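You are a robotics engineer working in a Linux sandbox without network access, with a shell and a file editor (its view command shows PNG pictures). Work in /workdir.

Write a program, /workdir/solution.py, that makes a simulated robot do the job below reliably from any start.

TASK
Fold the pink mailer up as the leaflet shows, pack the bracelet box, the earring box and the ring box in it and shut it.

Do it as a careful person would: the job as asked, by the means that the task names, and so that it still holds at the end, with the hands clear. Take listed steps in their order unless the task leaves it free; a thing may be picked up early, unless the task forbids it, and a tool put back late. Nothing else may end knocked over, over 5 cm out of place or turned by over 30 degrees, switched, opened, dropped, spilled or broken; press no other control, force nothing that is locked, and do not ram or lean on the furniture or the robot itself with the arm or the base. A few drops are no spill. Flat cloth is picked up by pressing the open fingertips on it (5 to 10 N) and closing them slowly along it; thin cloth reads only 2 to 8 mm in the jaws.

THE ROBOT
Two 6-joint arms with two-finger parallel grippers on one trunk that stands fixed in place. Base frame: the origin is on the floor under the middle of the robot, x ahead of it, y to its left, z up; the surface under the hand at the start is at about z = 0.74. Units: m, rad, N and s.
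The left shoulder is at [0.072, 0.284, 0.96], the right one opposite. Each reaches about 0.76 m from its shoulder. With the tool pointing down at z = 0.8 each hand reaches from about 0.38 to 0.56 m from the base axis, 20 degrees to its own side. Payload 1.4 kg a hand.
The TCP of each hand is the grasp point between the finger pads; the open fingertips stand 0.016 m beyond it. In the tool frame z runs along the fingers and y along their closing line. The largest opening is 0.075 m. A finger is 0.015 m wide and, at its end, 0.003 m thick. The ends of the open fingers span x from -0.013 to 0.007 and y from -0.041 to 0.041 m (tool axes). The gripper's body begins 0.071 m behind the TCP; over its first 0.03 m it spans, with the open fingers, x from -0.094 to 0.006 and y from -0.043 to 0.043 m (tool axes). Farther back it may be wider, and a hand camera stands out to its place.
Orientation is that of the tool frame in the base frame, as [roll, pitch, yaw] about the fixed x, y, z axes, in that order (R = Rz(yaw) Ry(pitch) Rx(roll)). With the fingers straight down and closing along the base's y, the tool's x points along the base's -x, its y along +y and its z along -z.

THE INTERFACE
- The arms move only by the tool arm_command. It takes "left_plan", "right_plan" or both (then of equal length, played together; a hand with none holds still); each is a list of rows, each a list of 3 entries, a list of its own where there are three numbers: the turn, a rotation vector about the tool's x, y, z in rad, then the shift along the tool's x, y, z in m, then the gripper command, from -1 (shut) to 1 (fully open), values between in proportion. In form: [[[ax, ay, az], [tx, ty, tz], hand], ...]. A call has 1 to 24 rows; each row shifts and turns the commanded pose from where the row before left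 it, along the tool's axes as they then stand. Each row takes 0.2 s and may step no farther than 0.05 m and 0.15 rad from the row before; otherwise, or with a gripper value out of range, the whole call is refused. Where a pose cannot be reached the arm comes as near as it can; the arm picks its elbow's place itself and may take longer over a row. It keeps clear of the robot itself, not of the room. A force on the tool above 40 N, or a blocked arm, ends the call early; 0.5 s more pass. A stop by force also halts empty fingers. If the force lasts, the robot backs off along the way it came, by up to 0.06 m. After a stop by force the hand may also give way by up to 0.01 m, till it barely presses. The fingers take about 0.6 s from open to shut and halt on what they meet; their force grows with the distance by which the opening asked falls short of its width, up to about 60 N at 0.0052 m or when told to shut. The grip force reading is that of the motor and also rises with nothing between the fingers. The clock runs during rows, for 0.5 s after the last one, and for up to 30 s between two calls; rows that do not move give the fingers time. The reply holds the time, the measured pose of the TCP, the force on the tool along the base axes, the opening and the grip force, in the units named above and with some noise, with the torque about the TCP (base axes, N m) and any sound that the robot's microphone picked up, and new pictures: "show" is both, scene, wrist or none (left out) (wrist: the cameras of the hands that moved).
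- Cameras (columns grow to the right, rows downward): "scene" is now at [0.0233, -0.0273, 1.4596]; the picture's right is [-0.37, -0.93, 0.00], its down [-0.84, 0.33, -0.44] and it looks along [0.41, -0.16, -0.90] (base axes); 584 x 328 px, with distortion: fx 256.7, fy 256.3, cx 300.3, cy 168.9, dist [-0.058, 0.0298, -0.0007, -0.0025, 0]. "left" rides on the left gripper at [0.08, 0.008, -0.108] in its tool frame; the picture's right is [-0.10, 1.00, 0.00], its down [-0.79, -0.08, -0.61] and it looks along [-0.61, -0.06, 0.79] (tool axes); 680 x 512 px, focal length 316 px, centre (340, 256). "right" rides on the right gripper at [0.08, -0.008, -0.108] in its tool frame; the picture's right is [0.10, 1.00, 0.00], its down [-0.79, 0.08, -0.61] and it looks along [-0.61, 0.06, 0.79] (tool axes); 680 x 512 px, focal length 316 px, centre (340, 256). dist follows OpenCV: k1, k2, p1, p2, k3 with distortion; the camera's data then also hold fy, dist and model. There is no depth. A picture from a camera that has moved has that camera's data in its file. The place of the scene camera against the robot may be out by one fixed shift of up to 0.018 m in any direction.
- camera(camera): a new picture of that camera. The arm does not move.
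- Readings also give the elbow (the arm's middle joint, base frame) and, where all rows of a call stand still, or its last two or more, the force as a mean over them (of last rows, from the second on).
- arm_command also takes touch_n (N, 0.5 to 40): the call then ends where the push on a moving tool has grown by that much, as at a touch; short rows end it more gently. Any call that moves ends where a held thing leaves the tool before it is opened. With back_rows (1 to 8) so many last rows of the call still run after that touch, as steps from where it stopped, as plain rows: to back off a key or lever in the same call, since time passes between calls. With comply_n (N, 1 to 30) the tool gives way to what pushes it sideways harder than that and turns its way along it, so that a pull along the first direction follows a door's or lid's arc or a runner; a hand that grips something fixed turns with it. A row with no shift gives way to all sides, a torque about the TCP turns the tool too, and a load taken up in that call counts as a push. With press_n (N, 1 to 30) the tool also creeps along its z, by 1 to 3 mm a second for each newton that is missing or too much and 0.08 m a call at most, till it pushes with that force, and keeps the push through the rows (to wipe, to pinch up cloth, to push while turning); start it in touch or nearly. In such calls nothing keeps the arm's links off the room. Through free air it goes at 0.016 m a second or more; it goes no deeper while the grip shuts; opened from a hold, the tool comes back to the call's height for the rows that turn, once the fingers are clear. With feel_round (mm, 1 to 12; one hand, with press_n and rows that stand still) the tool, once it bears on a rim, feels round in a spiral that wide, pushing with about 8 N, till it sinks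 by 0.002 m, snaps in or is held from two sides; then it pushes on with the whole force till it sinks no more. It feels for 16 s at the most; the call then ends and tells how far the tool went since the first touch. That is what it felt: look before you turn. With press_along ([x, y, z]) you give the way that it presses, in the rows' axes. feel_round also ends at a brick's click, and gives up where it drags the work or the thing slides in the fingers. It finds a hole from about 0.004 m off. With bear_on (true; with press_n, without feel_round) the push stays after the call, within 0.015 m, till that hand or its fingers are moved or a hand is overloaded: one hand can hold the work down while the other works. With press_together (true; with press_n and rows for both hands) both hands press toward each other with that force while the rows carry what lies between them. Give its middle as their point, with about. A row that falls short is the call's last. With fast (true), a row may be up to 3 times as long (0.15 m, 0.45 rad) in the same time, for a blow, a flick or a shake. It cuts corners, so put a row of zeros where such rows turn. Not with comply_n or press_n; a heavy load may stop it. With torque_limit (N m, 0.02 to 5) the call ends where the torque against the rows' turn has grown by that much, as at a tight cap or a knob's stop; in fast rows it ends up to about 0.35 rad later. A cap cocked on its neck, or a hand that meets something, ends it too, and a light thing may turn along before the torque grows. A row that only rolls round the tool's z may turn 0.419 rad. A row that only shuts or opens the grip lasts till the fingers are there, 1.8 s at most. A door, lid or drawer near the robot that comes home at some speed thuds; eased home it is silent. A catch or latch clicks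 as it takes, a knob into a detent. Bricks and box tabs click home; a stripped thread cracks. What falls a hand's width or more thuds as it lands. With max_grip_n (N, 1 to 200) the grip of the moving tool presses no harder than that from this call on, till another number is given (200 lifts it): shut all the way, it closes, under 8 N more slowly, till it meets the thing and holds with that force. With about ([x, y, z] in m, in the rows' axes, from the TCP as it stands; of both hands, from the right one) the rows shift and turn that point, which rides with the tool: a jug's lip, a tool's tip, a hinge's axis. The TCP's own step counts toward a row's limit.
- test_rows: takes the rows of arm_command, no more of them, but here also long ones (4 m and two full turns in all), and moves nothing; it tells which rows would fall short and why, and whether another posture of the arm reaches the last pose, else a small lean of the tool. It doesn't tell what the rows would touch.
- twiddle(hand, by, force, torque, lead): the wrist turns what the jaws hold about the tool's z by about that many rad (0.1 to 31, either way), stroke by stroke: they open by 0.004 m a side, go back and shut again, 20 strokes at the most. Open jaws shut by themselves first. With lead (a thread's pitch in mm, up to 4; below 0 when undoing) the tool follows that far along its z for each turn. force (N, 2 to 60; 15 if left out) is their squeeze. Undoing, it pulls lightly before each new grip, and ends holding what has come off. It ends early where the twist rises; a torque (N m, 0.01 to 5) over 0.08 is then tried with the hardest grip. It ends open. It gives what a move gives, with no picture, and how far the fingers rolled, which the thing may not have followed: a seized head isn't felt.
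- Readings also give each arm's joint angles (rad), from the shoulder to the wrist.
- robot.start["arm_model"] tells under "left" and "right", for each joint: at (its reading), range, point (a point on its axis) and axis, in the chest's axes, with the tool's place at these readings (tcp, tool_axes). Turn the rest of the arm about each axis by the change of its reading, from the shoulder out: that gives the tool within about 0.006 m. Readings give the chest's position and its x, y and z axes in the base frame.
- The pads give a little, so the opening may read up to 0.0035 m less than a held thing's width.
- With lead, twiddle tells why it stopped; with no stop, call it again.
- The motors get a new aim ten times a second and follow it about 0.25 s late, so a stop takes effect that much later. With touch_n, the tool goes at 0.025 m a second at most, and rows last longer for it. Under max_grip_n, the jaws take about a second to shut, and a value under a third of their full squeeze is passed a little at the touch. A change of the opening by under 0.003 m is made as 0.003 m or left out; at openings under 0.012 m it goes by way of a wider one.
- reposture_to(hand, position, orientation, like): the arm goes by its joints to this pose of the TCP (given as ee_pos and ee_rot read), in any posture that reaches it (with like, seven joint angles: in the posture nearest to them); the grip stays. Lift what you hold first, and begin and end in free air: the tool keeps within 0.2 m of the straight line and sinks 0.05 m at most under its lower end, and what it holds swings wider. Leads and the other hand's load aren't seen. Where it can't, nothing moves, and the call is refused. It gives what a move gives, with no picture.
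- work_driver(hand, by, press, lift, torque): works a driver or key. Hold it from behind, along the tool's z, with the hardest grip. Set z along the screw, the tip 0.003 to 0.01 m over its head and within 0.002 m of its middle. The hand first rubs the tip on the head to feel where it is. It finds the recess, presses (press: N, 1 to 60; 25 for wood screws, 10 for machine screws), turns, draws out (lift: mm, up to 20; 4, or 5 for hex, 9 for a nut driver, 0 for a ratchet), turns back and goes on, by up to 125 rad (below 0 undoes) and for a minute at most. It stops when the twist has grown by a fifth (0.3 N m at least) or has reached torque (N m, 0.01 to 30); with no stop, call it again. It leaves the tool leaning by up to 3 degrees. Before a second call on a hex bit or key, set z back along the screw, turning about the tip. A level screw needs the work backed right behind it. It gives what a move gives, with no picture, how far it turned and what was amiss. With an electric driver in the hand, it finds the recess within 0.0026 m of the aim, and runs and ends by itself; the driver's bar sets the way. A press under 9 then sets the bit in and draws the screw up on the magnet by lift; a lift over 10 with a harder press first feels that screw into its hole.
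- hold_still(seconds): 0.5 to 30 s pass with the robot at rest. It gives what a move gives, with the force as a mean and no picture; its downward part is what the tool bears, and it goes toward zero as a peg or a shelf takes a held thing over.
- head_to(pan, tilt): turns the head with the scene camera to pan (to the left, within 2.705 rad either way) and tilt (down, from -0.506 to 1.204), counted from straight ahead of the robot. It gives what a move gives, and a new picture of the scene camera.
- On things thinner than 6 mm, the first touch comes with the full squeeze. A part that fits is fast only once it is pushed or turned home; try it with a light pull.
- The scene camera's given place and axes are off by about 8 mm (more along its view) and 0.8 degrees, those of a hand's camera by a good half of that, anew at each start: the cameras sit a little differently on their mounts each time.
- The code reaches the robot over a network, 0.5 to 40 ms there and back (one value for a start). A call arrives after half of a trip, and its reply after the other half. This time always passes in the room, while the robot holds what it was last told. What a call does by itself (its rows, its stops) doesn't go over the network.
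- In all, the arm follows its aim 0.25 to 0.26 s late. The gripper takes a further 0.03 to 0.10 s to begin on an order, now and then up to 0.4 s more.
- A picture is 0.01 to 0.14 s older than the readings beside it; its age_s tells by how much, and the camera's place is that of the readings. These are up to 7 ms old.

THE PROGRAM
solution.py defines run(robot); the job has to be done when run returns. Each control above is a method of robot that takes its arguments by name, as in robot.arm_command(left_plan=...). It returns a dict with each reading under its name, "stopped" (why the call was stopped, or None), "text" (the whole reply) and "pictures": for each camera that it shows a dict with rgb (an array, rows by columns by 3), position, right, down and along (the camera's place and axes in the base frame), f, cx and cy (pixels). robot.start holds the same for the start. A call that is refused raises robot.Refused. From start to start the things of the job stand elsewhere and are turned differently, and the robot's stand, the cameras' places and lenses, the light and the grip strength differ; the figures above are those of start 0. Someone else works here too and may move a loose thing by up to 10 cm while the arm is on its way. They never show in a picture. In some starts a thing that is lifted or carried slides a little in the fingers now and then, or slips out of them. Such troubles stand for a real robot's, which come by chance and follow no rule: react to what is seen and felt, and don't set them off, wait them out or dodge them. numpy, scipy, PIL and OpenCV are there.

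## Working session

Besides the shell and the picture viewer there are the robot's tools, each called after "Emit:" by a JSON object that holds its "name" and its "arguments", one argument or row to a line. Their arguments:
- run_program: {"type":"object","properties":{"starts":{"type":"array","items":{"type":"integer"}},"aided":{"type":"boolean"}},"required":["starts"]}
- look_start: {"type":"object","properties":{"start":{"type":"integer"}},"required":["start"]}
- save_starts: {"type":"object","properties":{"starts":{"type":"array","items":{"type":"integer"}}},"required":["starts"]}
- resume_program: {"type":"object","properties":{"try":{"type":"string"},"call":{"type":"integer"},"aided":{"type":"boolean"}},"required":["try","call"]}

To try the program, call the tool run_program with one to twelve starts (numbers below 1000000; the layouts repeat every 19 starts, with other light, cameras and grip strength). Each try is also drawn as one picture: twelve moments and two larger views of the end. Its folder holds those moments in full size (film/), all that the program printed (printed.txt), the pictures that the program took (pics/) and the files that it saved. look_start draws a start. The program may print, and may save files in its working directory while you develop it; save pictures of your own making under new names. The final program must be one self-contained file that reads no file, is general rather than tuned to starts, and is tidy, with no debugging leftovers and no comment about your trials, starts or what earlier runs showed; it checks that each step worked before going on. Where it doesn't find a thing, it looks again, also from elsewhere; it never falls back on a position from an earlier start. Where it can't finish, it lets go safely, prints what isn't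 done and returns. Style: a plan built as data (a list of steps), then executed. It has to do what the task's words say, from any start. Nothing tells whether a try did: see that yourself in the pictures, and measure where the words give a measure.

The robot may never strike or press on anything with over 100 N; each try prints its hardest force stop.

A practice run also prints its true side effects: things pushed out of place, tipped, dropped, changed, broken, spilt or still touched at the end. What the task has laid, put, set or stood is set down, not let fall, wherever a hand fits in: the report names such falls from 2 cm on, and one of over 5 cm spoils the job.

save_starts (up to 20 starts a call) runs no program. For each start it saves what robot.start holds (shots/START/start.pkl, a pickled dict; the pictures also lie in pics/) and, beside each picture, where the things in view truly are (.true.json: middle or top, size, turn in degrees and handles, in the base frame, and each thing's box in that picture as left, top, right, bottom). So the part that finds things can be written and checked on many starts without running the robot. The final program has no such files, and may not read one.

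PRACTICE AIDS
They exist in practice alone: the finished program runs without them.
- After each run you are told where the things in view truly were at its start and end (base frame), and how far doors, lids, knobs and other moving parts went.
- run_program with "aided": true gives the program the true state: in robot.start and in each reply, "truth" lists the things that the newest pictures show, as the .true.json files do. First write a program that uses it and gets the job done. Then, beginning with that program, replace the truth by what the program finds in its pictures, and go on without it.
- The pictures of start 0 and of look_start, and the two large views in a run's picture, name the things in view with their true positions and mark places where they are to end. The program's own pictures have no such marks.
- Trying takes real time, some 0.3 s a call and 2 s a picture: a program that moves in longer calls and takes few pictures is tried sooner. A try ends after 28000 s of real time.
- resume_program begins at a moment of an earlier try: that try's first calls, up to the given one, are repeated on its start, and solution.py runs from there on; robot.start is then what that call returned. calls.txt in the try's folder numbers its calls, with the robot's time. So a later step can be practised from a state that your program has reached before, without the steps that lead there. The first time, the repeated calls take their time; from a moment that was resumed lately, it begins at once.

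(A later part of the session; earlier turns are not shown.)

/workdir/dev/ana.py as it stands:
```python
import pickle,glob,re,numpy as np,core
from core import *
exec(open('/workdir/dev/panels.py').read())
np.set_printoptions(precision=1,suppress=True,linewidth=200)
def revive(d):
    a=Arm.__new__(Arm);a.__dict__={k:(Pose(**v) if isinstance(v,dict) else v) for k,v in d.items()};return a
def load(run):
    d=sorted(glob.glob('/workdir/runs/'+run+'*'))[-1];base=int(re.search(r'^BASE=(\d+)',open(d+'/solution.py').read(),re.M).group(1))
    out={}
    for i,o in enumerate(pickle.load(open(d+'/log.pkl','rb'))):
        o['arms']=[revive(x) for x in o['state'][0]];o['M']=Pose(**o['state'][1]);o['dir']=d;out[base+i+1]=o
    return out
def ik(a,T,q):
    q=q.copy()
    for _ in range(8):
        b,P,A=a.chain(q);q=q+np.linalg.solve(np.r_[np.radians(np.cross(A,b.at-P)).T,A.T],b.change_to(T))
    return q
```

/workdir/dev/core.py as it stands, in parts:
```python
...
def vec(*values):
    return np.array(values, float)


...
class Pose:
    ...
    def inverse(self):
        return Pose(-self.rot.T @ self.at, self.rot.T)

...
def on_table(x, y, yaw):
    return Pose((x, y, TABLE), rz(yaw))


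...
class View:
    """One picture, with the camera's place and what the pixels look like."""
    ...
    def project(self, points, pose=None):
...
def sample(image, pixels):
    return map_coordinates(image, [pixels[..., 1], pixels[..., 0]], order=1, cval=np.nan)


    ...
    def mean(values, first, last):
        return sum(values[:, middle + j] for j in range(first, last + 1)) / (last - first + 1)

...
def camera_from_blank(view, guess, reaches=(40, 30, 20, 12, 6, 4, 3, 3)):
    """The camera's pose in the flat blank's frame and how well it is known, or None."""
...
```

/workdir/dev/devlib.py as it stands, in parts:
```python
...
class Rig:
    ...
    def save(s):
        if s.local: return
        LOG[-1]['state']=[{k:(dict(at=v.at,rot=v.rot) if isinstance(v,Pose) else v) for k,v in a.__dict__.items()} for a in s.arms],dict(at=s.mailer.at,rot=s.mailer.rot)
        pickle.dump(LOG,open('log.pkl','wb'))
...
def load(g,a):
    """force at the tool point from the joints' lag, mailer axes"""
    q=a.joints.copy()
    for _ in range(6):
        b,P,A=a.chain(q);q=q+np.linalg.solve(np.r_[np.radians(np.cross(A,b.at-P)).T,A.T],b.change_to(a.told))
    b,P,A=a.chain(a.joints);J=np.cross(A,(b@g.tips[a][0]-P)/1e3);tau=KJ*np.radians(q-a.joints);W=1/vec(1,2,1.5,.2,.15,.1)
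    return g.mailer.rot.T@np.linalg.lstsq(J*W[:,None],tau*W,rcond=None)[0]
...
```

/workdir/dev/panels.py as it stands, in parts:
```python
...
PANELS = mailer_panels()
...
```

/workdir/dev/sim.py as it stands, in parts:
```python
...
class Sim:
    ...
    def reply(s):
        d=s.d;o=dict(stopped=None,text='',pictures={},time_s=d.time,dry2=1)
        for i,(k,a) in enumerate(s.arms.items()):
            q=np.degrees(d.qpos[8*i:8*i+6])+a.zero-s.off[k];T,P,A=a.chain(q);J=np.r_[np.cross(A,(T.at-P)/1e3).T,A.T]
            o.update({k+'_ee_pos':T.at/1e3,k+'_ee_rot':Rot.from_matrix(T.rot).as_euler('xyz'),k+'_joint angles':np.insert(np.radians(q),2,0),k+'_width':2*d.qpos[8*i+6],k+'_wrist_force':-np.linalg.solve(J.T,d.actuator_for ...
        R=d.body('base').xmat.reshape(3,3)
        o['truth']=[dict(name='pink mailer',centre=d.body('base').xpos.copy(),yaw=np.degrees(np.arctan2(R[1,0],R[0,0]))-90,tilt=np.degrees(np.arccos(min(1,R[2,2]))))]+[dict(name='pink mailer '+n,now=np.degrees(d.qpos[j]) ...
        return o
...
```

View /tmp/a.png

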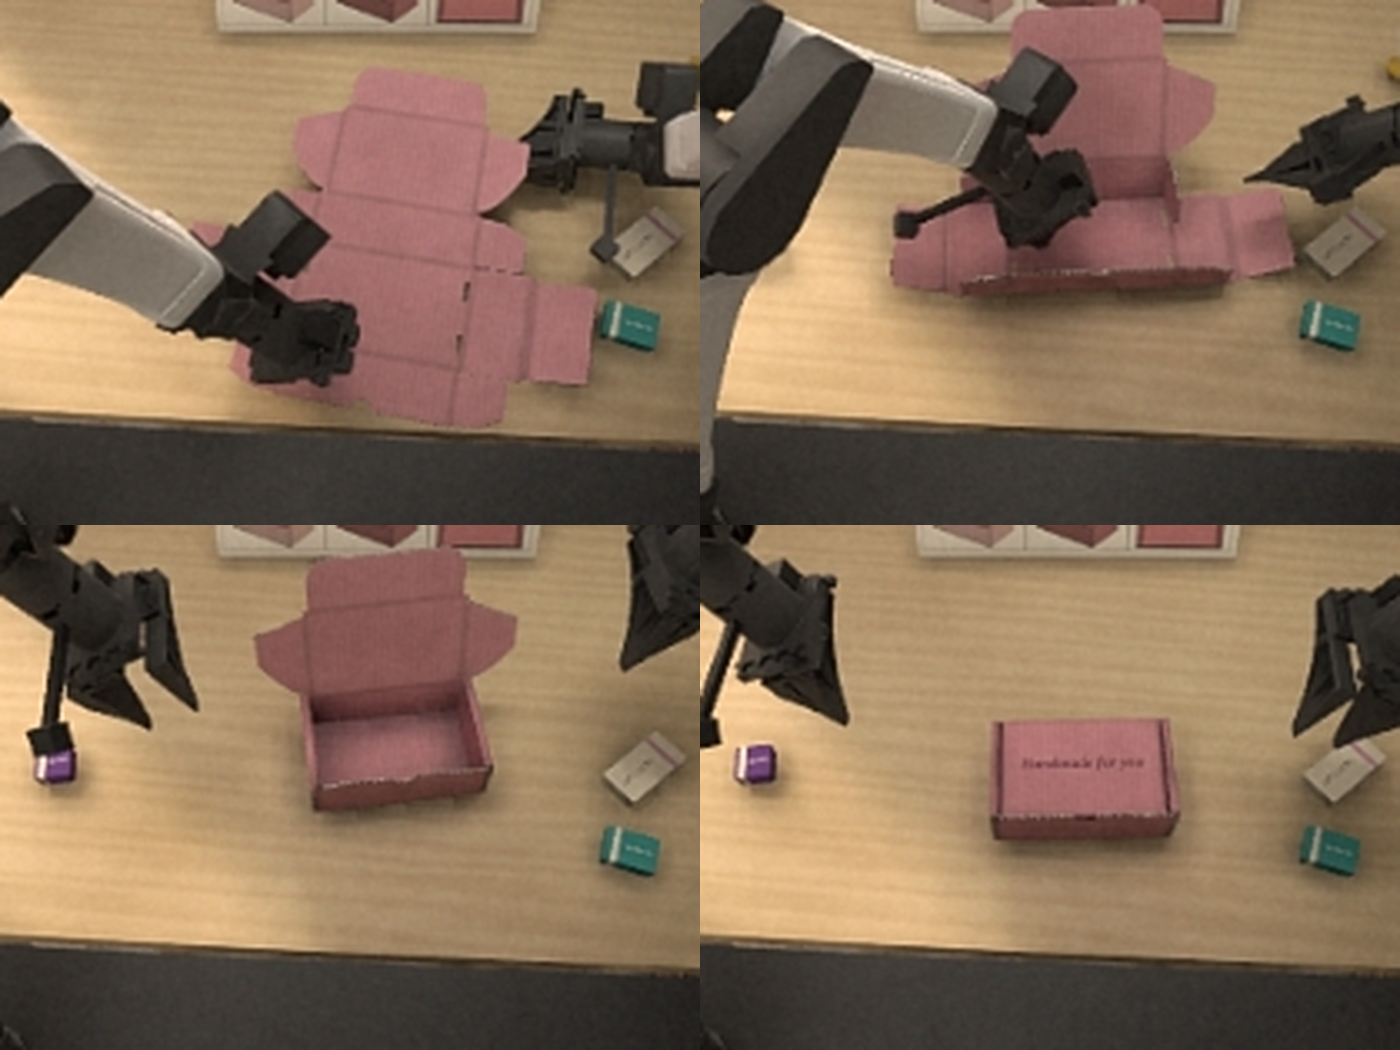

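View /tmp/b.png

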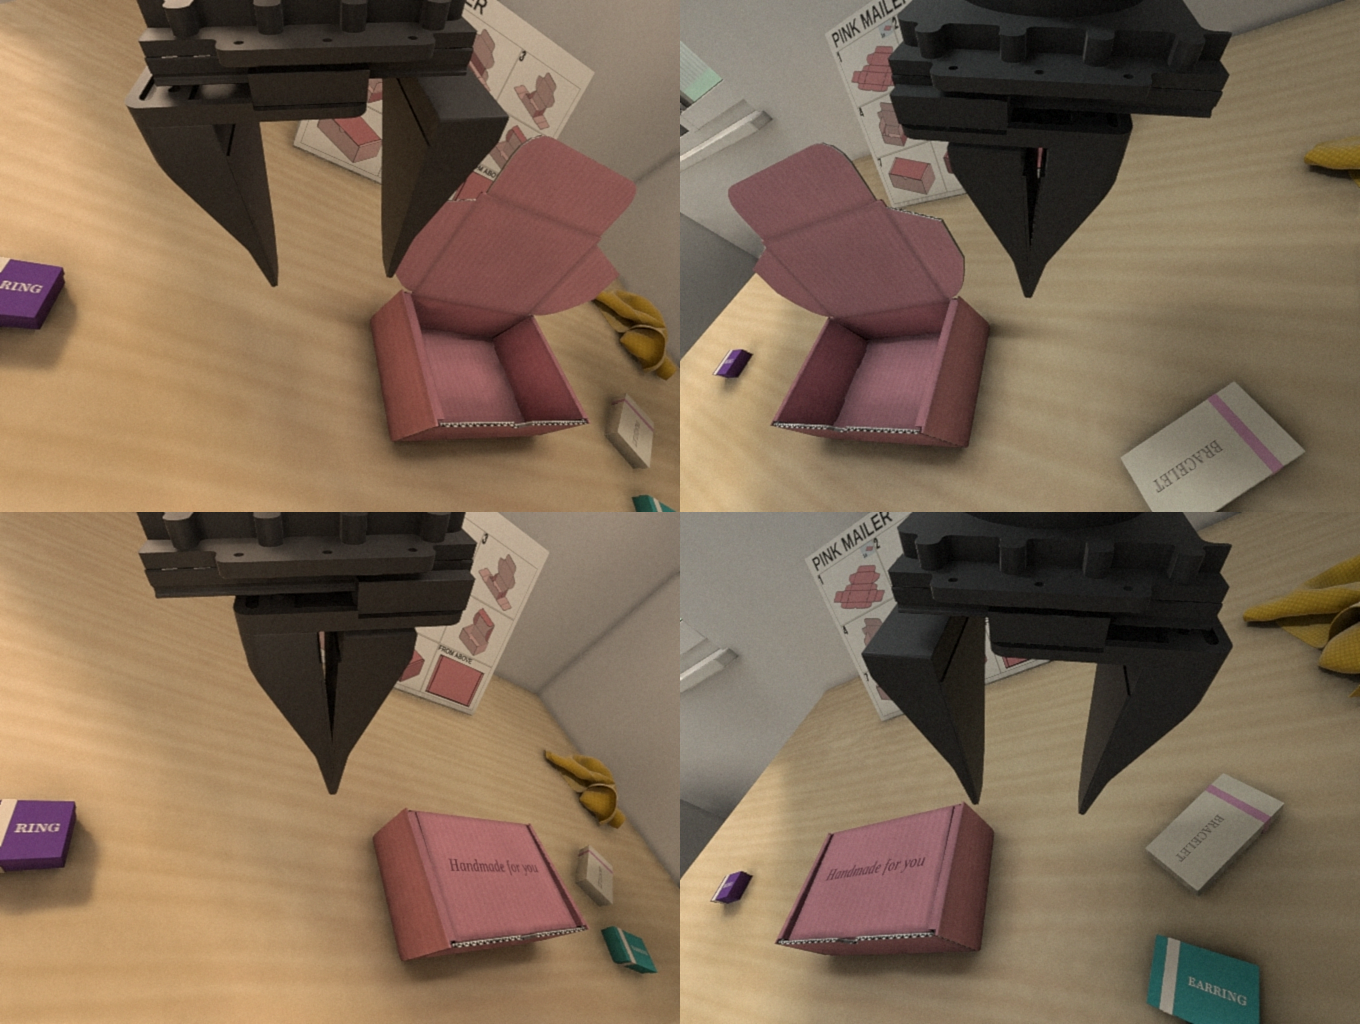

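```bash
cd /workdir/dev; python3 - <<'E'
from PIL import Image
out=Image.new('RGB',(4*390,5*219))
for i in range(19):
    out.paste(Image.open('/workdir/shots/%d/pics/000_scene.png'%i).convert('RGB').resize((390,219),Image.LANCZOS),((i%4)*390,(i//4)*219))
out.save('/tmp/a.png')
E
python3 - <<'E'
import pickle,numpy as np
for i in range(19):
    s=pickle.load(open('/workdir/shots/%d/start.pkl'%i,'rb'))
    print(i,np.round(s['left_ee_pos'],2),np.round(s['right_ee_pos'],2),s['head pan, tilt'],np.round(s['pictures']['scene']['position'],3),round(s['pictures']['scene']['f']),round(s['pictures']['left']['f']),np.round(s['chest position'],3))
E
```

```text
0 [ 0.27 -0.03  0.95] [ 0.26 -0.35  1.  ] [-0.375, 1.115] [ 0.023 -0.027  1.46 ] 257 316 [0.   0.   0.96]
1 [0.27 0.04 0.95] [ 0.31 -0.25  1.03] [-0.012, 1.154] [ 2.500e-02 -1.000e-03  1.457e+00] 272 316 [-0.   -0.    0.96]
2 [0.3  0.15 0.97] [ 0.31 -0.12  0.95] [0.012, 1.038] [3.600e-02 1.000e-03 1.466e+00] 257 316 [-0.    0.    0.96]
3 [0.27 0.05 0.98] [ 0.33 -0.22  0.99] [-0.003, 1.112] [ 0.029 -0.     1.46 ] 246 316 [-0.    0.    0.96]
4 [0.27 0.03 0.95] [ 0.34 -0.19  0.95] [-0.007, 1.045] [ 0.035 -0.     1.465] 274 316 [-0.   -0.    0.96]
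5 [ 0.27 -0.    0.95] [ 0.28 -0.37  1.03] [-0.178, 1.141] [ 0.025 -0.013  1.458] 276 316 [0.   0.   0.96]
6 [0.31 0.12 0.95] [ 0.33 -0.21  0.99] [-0.281, 1.182] [ 0.02  -0.019  1.455] 215 316 [-0.   -0.    0.96]
7 [0.36 0.16 0.95] [ 0.31 -0.12  0.95] [0.11, 1.169] [0.023 0.008 1.456] 207 316 [0.   0.   0.96]
8 [0.27 0.05 0.95] [ 0.33 -0.28  0.95] [-0.042, 1.164] [ 0.024 -0.003  1.456] 274 316 [0.   0.   0.96]
9 [0.31 0.13 0.98] [ 0.34 -0.21  0.95] [-0.169, 0.97] [ 0.04  -0.015  1.471] 217 316 [0.   0.   0.96]
10 [ 0.27 -0.01  0.95] [ 0.28 -0.28  0.98] [-0.424, 1.03] [ 0.029 -0.034  1.466] 217 316 [0.   0.   0.96]
11 [0.31 0.12 0.95] [ 0.26 -0.09  1.  ] [0.138, 1.07] [0.032 0.011 1.463] 287 316 [-0.   -0.    0.96]
12 [0.27 0.05 0.95] [ 0.37 -0.25  0.95] [-0.253, 1.115] [ 0.026 -0.019  1.46 ] 229 316 [0.   0.   0.96]
13 [0.32 0.1  0.95] [ 0.36 -0.16  0.95] [0.056, 1.114] [0.029 0.004 1.46 ] 217 316 [0.   0.   0.96]
14 [ 0.27 -0.05  0.95] [ 0.3  -0.33  0.98] [-0.164, 1.035] [ 0.035 -0.014  1.466] 248 316 [-0.    0.    0.96]
15 [0.29 0.17 1.  ] [ 0.31 -0.12  0.95] [0.024, 1.096] [0.03  0.002 1.461] 289 316 [-0.   -0.    0.96]
16 [ 0.27 -0.03  0.95] [ 0.31 -0.39  1.01] [-0.154, 1.077] [ 0.031 -0.012  1.462] 281 316 [ 0.   -0.    0.96]
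17 [0.31 0.12 0.97] [ 0.3  -0.15  1.02] [-0.161, 1.201] [ 0.019 -0.01   1.454] 208 316 [-0.   -0.    0.96]
18 [ 0.27 -0.03  0.95] [ 0.31 -0.32  0.98] [0.063, 0.99] [0.04  0.005 1.47 ] 241 316 [-0.    0.    0.96]
```

View /tmp/a.png

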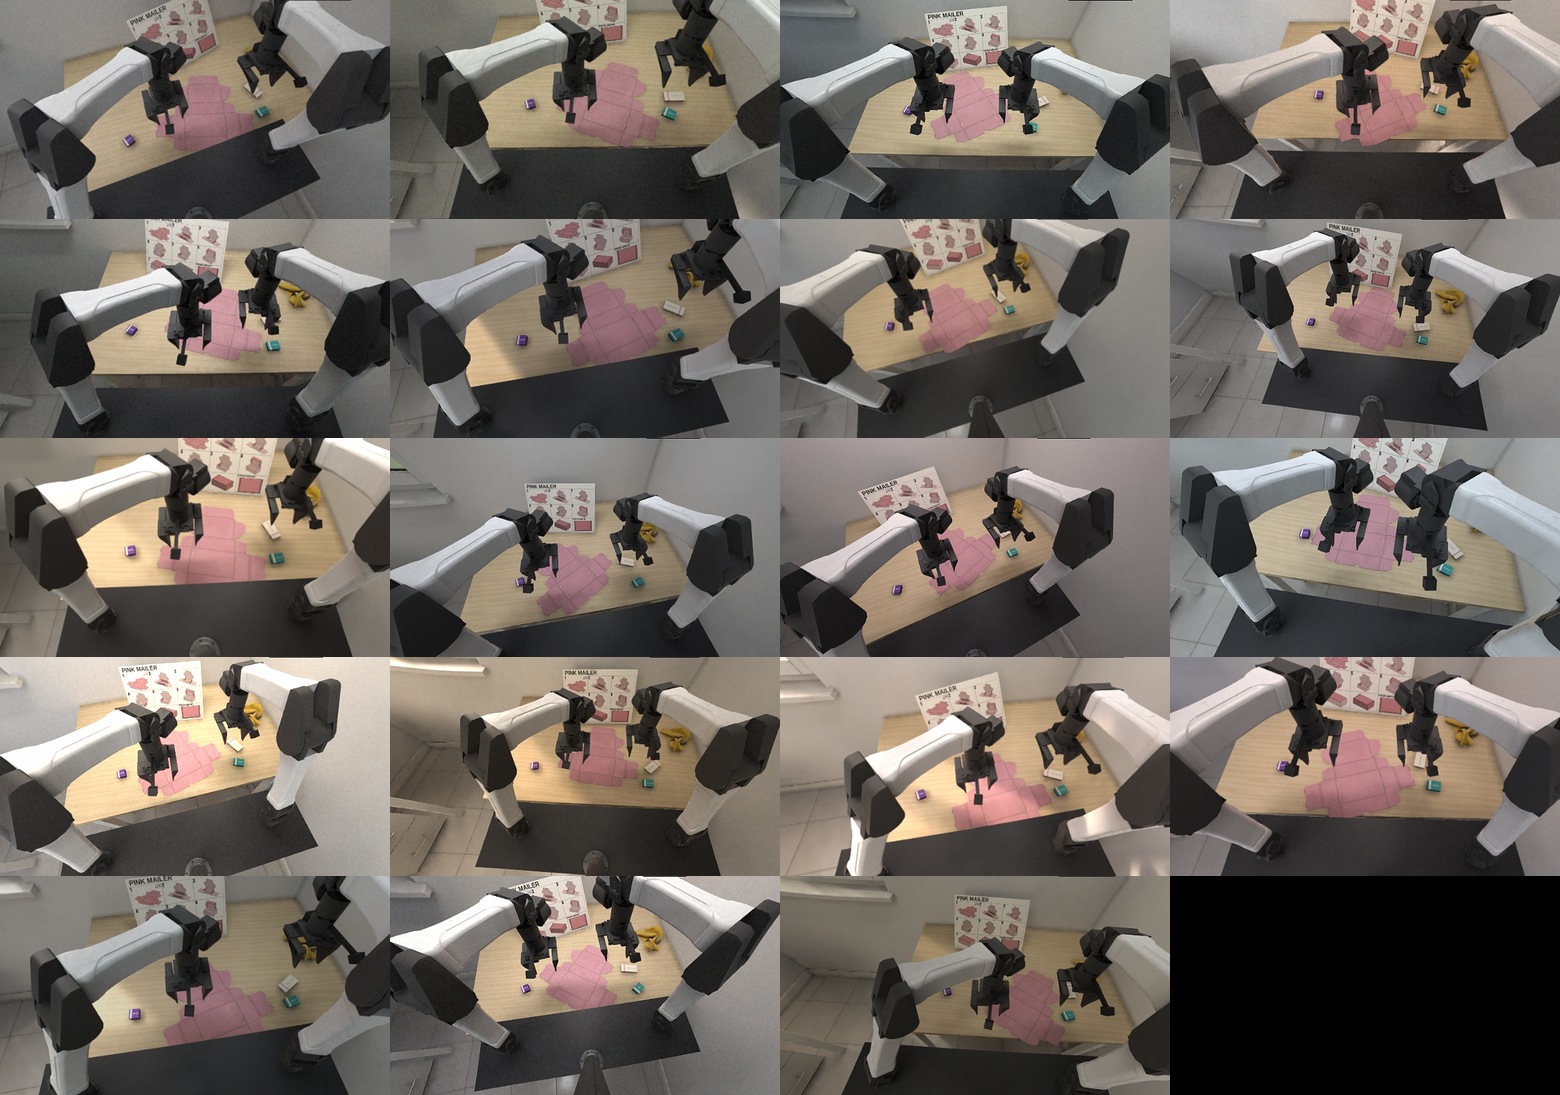

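```bash
cd /workdir/dev; cat > lay.py <<'E'
from ana import *
import json
ims=[]
for i in range(19):
    st=pickle.load(open('/workdir/shots/%d/start.pkl'%i,'rb'));v=View(st['pictures']['scene'])
    T={t['name']:t for t in json.load(open('/workdir/shots/%d/pics/000_scene.true.json'%i))}
    m=T['pink mailer'];B=on_table(m['centre'][0]*1e3,m['centre'][1]*1e3,m['yaw']+90)
    f=camera_from_blank(v,B.inverse()@v.pose,(12,8,6,4,3,3))
    if f: v.pose=B@f[0]
    x,y=np.mgrid[800:100:-3,620:-620:-3].astype(float);P=np.c_[x.ravel(),y.ravel(),np.full(x.size,740.)]
    px=v.project(P).astype(np.float32).reshape(*x.shape,2);im=cv2.remap(np.ascontiguousarray(st['pictures']['scene']['rgb'][...,::-1]),px[...,0],px[...,1],1)
    U=lambda p:np.c_[(620-p[:,1])/3,(800-p[:,0])/3].astype(np.int32)
    for xx in range(200,800,100): cv2.line(im,(0,(800-xx)//3),(500,(800-xx)//3),(255,255,255),1)
    for yy in(-400,0,400): cv2.line(im,((620-yy)//3,0),((620-yy)//3,500),(255,255,255),1)
    for n,(p,c,w,o) in PANELS.items(): cv2.polylines(im,[U(B@np.c_[o,0*o[:,0]])],True,(0,0,200),1)
    line='%d M %.0f %.0f %.0f'%(i,*B.at[:2],m['yaw']+90)
    for n in('bracelet box','earring box','ring box'):
        if n in T:
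            t=T[n];b=on_table(t['centre'][0]*1e3,t['centre'][1]*1e3,t['yaw']);cv2.polylines(im,[U(b@(np.array([(1,1,0),(1,-1,0),(-1,-1,0),(-1,1,0)])*np.array(t['size'])*500))],True,(255,0,0),1)
            line+=' | %s %.0f %.0f %.0f'%(n[0],*b.at[:2],t['yaw'])
    cv2.putText(im,str(i),(3,16),0,.6,(0,255,255),2);ims.append(im);print(line,bool(f))
ims.append(ims[0]*0)
cv2.imwrite('/tmp/a.png',np.vstack([np.hstack(ims[i:i+4]) for i in range(0,20,4)]))
E
python3 lay.py; grep -h ' cal ' ../runs/*/printed.txt | sort -u | head
```

```text
left cal 0.64 [ 0.8 -0.6 -0.2  2.9  3.2  2.3 13.6 -2.3 -3.6  5.9 -2.7  1.6  0.4 -0.1  0.1]
right cal 0.53 [-0.2 -0.4 -0.3  1.3 -0.   1.2  7.7 -0.4 -1.3 -0.9  4.9 -4.2  0.2  0.2 -0.4]Traceback (most recent call last):
  File "/workdir/dev/lay.py", line 6, in <module>
    T={t['name']:t for t in json.load(open('/workdir/shots/%d/pics/000_scene.true.json'%i))}
       ~^^^^^^^^
TypeError: string indices must be integers, not 'str'
```

View /tmp/a.png

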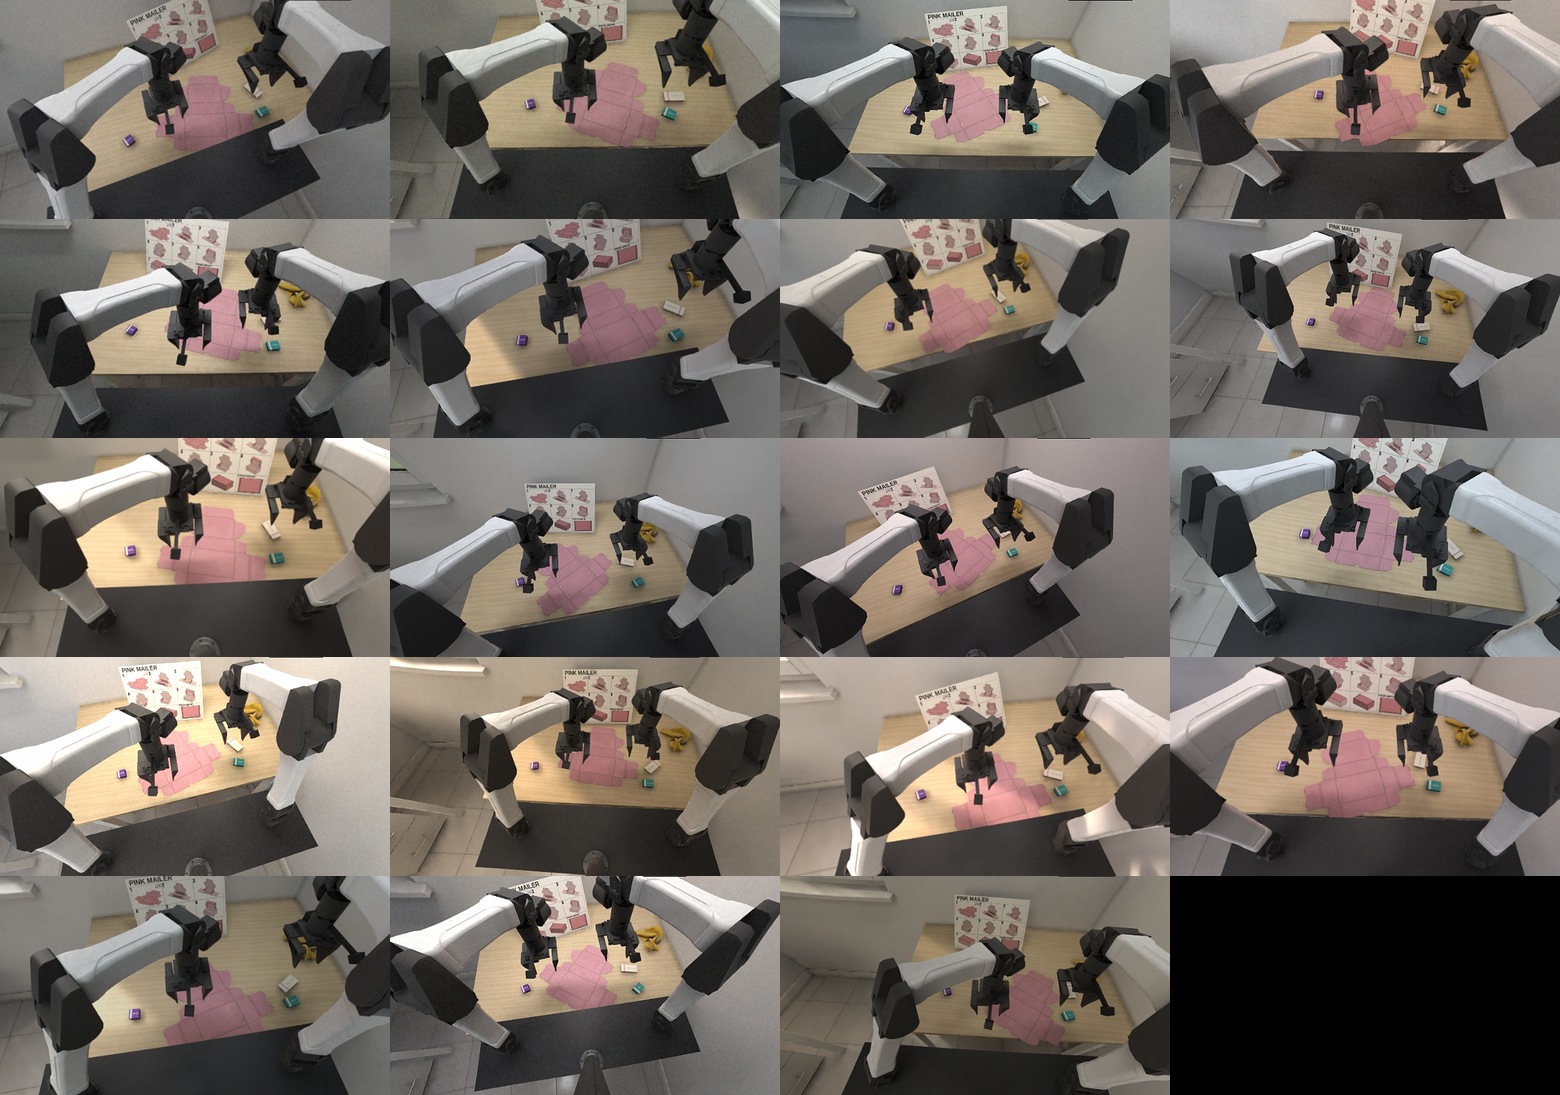

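```bash
cd /workdir/dev; sed -i "s|for t in json.load(open('/workdir/shots/%d/pics/000_scene.true.json'%i))}|for c in('scene','left','right') for t in json.load(open('/workdir/shots/%d/pics/000_%s.true.json'%(i,c)))['things']}|" lay.py; python3 lay.py
```

```text
0 M 290 -159 -19 | b 378 -450 19 | e 254 -432 -87 | r 336 180 -69 True
1 M 341 -65 -21 | b 416 -369 -91 | e 335 -333 -118 | r 391 274 -70 True
2 M 464 28 27 | b 521 -294 113 | e 384 -232 -103 | r 468 364 -105 True
3 M 363 -55 23 | b 516 -304 65 | e 393 -338 -114 | r 468 261 -91 True
4 M 443 -67 -15 | b 508 -348 109 | e 366 -330 -84 | r 452 310 -118 True
5 M 308 -196 16 | b 381 -471 53 | e 257 -435 -73 | r 346 205 -99 True
6 M 369 -6 17 | b 476 -264 -158 | e 371 -292 -89 | r 453 357 -104 True
7 M 356 71 -17 | b 373 -239 -77 | e 296 -241 -101 | r 343 393 -93 True
8 M 277 -49 -10 | b 416 -325 22 | e 280 -322 -85 | r 341 293 -80 True
9 M 367 22 31 | b 430 -265 -113 | e 299 -292 -76 | r 409 324 -74 True
10 M 395 -130 22 | b 472 -428 -79 | e 329 -388 -93 | r 381 245 -109 True
11 M 450 103 -3 | b 471 -278 41 | e 374 -245 -113 | r 450 364 -84 True
12 M 420 -23 15 | b 478 -339 -152 | e 365 -321 -114 | r 447 278 -86 True
13 M 421 5 -7 | b 419 -299 132 | e 318 -262 -94 | r 395 360 -80 True
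14 M 262 -155 6 | b 371 -434 -117 | e 283 -439 -79 | r 369 206 -74 True
15 M 319 62 16 | b 452 -194 165 | e 325 -237 -100 | r 396 394 -91 True
16 M 258 -134 14 | b 372 -459 -59 | e 288 -442 -82 | r 331 200 -93 True
17 M 325 25 -35 | b 382 -281 -103 | e 256 -302 -55 | r 347 302 -71 True
18 M 380 -184 -33 | b 513 -459 -175 | e 368 -421 -77 | r 467 189 -67 True
```

View /tmp/a.png

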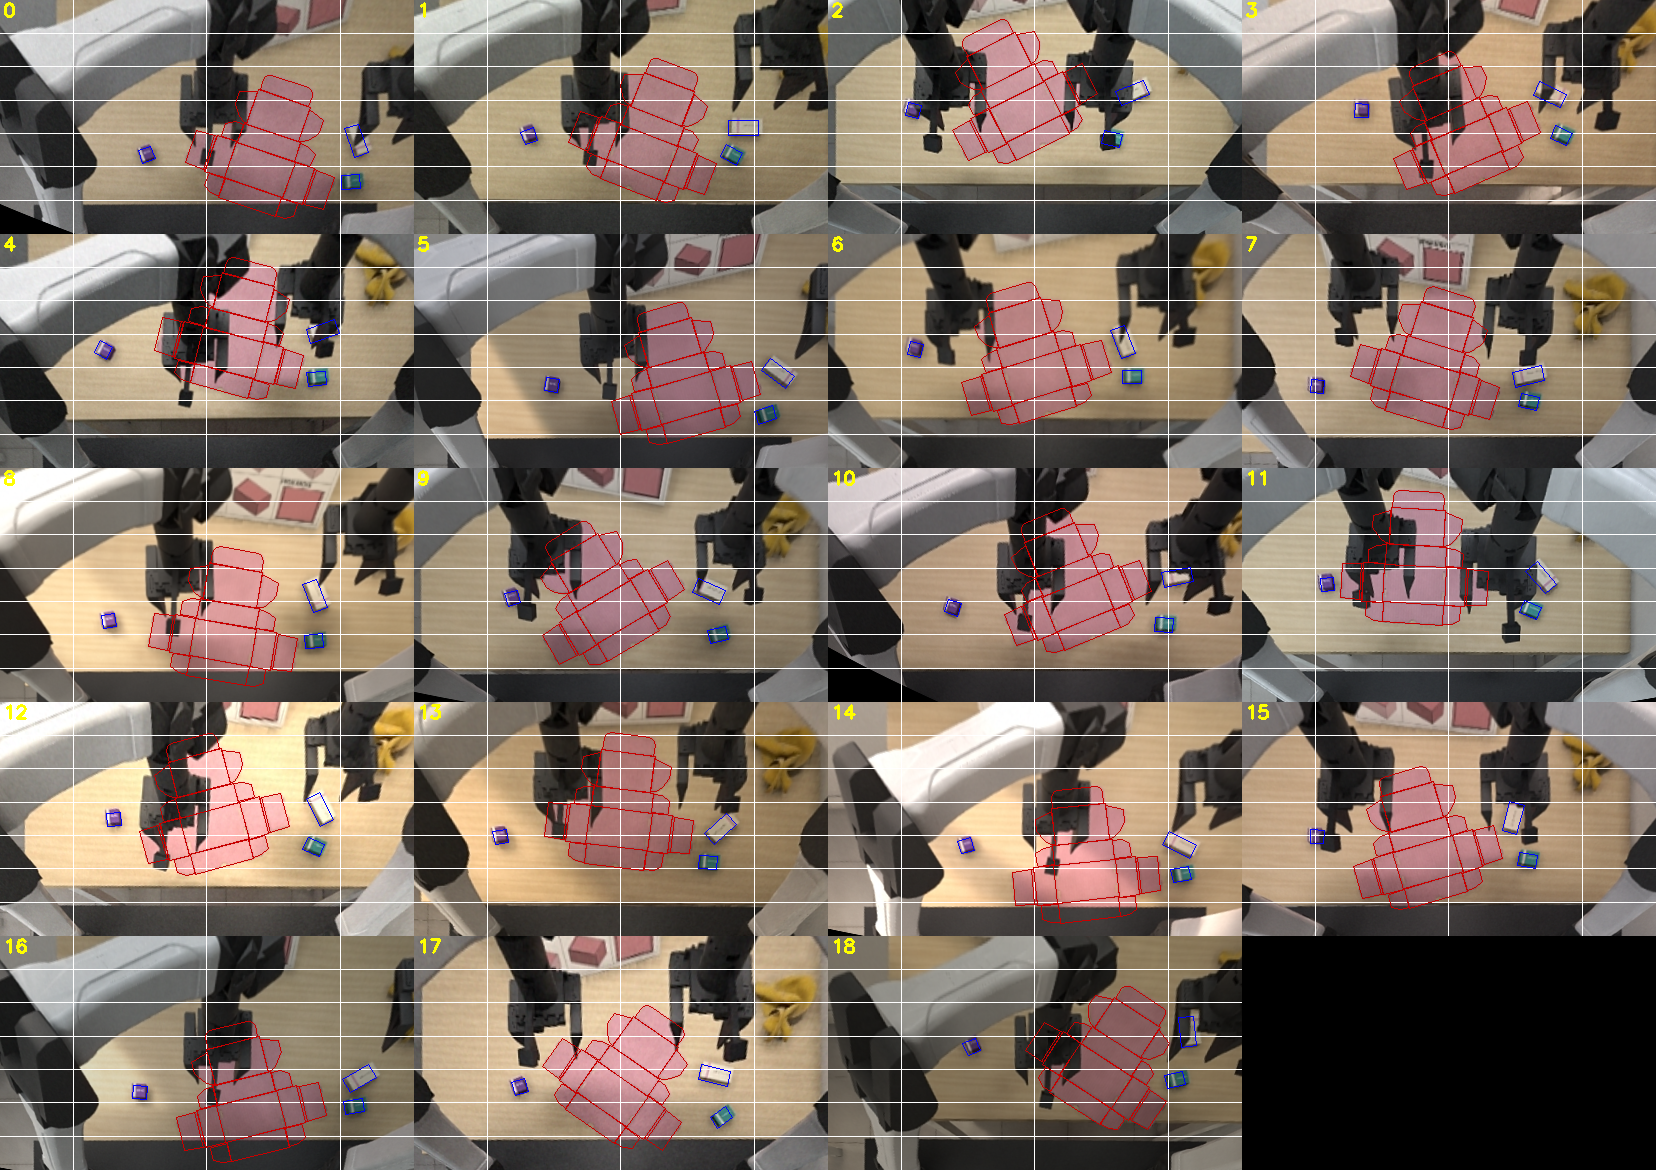

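```bash
cd /workdir/dev; cat > col.py <<'E'
from ana import *
import json
np.set_printoptions(precision=2)
rows={}
for i in range(19):
    st=pickle.load(open('/workdir/shots/%d/start.pkl'%i,'rb'))
    T={t['name']:t for c in('scene','left','right') for t in json.load(open('/workdir/shots/%d/pics/000_%s.true.json'%(i,c)))['things']}
    m=T['pink mailer'];B=on_table(m['centre'][0]*1e3,m['centre'][1]*1e3,m['yaw']+90)
    for cam in('scene','left','right'):
        v=View(st['pictures'][cam]);f=camera_from_blank(v,B.inverse()@v.pose,(12,8,6,4,3,3) if cam=='scene' else (40,30,20,12,6,4,3,3))
        if not f: continue
        v.pose=B@f[0];lg=np.log(v.rgb+6)
        def col(P):
            px=v.project(P);c=np.stack([sample(lg[...,k],px) for k in range(3)],1);c=c[~np.isnan(c[:,0])]
            return c
        g=np.mgrid[280:560:8,-420:400:8].reshape(2,-1).T;c=col(np.c_[g,np.full(len(g),740.)]);c=c[(c.mean(1)>4.2)&(c[:,0]+c[:,2]-2*c[:,1]<.1)&(c[:,0]-c[:,2]>.1)];tab=np.median(c,0)
        F=lambda c:vec(c.mean(),c[0]-c[2],c[0]+c[2]-2*c[1])
        rows.setdefault('table',[]).append(F(tab))
        for n in('bracelet box','earring box','ring box','pink mailer'):
            t=T[n];b=on_table(t['centre'][0]*1e3,t['centre'][1]*1e3,t['yaw']);g=np.mgrid[-.35:.36:.1,-.35:.36:.1].reshape(2,-1).T
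            c=col(b@(np.c_[g,np.ones(len(g))]*np.array(t['size'])*1e3))
            if len(c)==len(g) and np.median(c.max(1))>4.1 and np.percentile(c.max(1),10)>3.9: rows.setdefault(n,[]).append(F(np.median(c,0))-F(tab))
for n,r in rows.items():
    r=np.array(r);print(n,len(r));print(np.percentile(r,(0,10,50,90,100),axis=0).T)
E
python3 col.py
```

```text
table 57
[[ 4.71  4.91  5.07  5.23  5.37]
 [ 0.22  0.28  0.35  0.43  0.5 ]
 [-0.14 -0.12 -0.09 -0.06 -0.02]]
earring box 41
[[-0.91 -0.72 -0.49 -0.35 -0.3 ]
 [-1.08 -1.06 -0.99 -0.83 -0.74]
 [-0.71 -0.7  -0.63 -0.49 -0.4 ]]
ring box 39
[[-0.54 -0.46 -0.27 -0.15 -0.02]
 [-0.6  -0.57 -0.46 -0.41 -0.18]
 [ 0.22  0.59  0.71  0.91  1.08]]
pink mailer 51
[[-0.25 -0.19 -0.05  0.02  0.04]
 [-0.08 -0.07 -0.06 -0.03  0.01]
 [ 0.38  0.42  0.45  0.48  0.5 ]]
bracelet box 40
[[-0.01  0.05  0.17  0.23  0.25]
 [-0.27 -0.2  -0.18 -0.16 -0.15]
 [-0.    0.03  0.05  0.07  0.21]]
```

```bash
cd /workdir/dev; cat > col2.py <<'E'
from ana import *
ims=[]
for i,cam in [(5,'scene'),(13,'scene'),(16,'scene'),(12,'scene'),(14,'scene'),(8,'scene'),(5,'right'),(13,'left'),(12,'right'),(14,'right'),(8,'right'),(3,'right')]:
    st=pickle.load(open('/workdir/shots/%d/start.pkl'%i,'rb'));v=View(st['pictures'][cam]);lg=np.log(v.rgb+6)
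    F=np.dstack([lg.mean(2),lg[...,0]-lg[...,2],v.pink])
    g=np.mgrid[280:560:8,-420:400:8].reshape(2,-1).T;px=v.project(np.c_[g,np.full(len(g),740.)]);c=np.stack([sample(F[...,k],px) for k in range(3)],1);c=c[(c[:,0]>4.2)&(c[:,2]<.1)&(c[:,1]>.1)];F-=np.median(c,0)
    w=cv2.applyColorMap(np.clip(128+F[...,1]*400,0,255).astype(np.uint8),cv2.COLORMAP_TURBO);w[F[...,0]<-.8]=0
    im=np.vstack([v.rgb[...,::-1].astype(np.uint8),w]) if cam!='scene' else np.vstack([v.rgb[70:270,130:450,::-1].astype(np.uint8),w[70:270,130:450]])
    ims.append(cv2.resize(im,(260,340)))
cv2.imwrite('/tmp/a.png',np.vstack([np.hstack(ims[i:i+6]) for i in(0,6)]))
E
python3 col2.py
```

```text
(no output)
```

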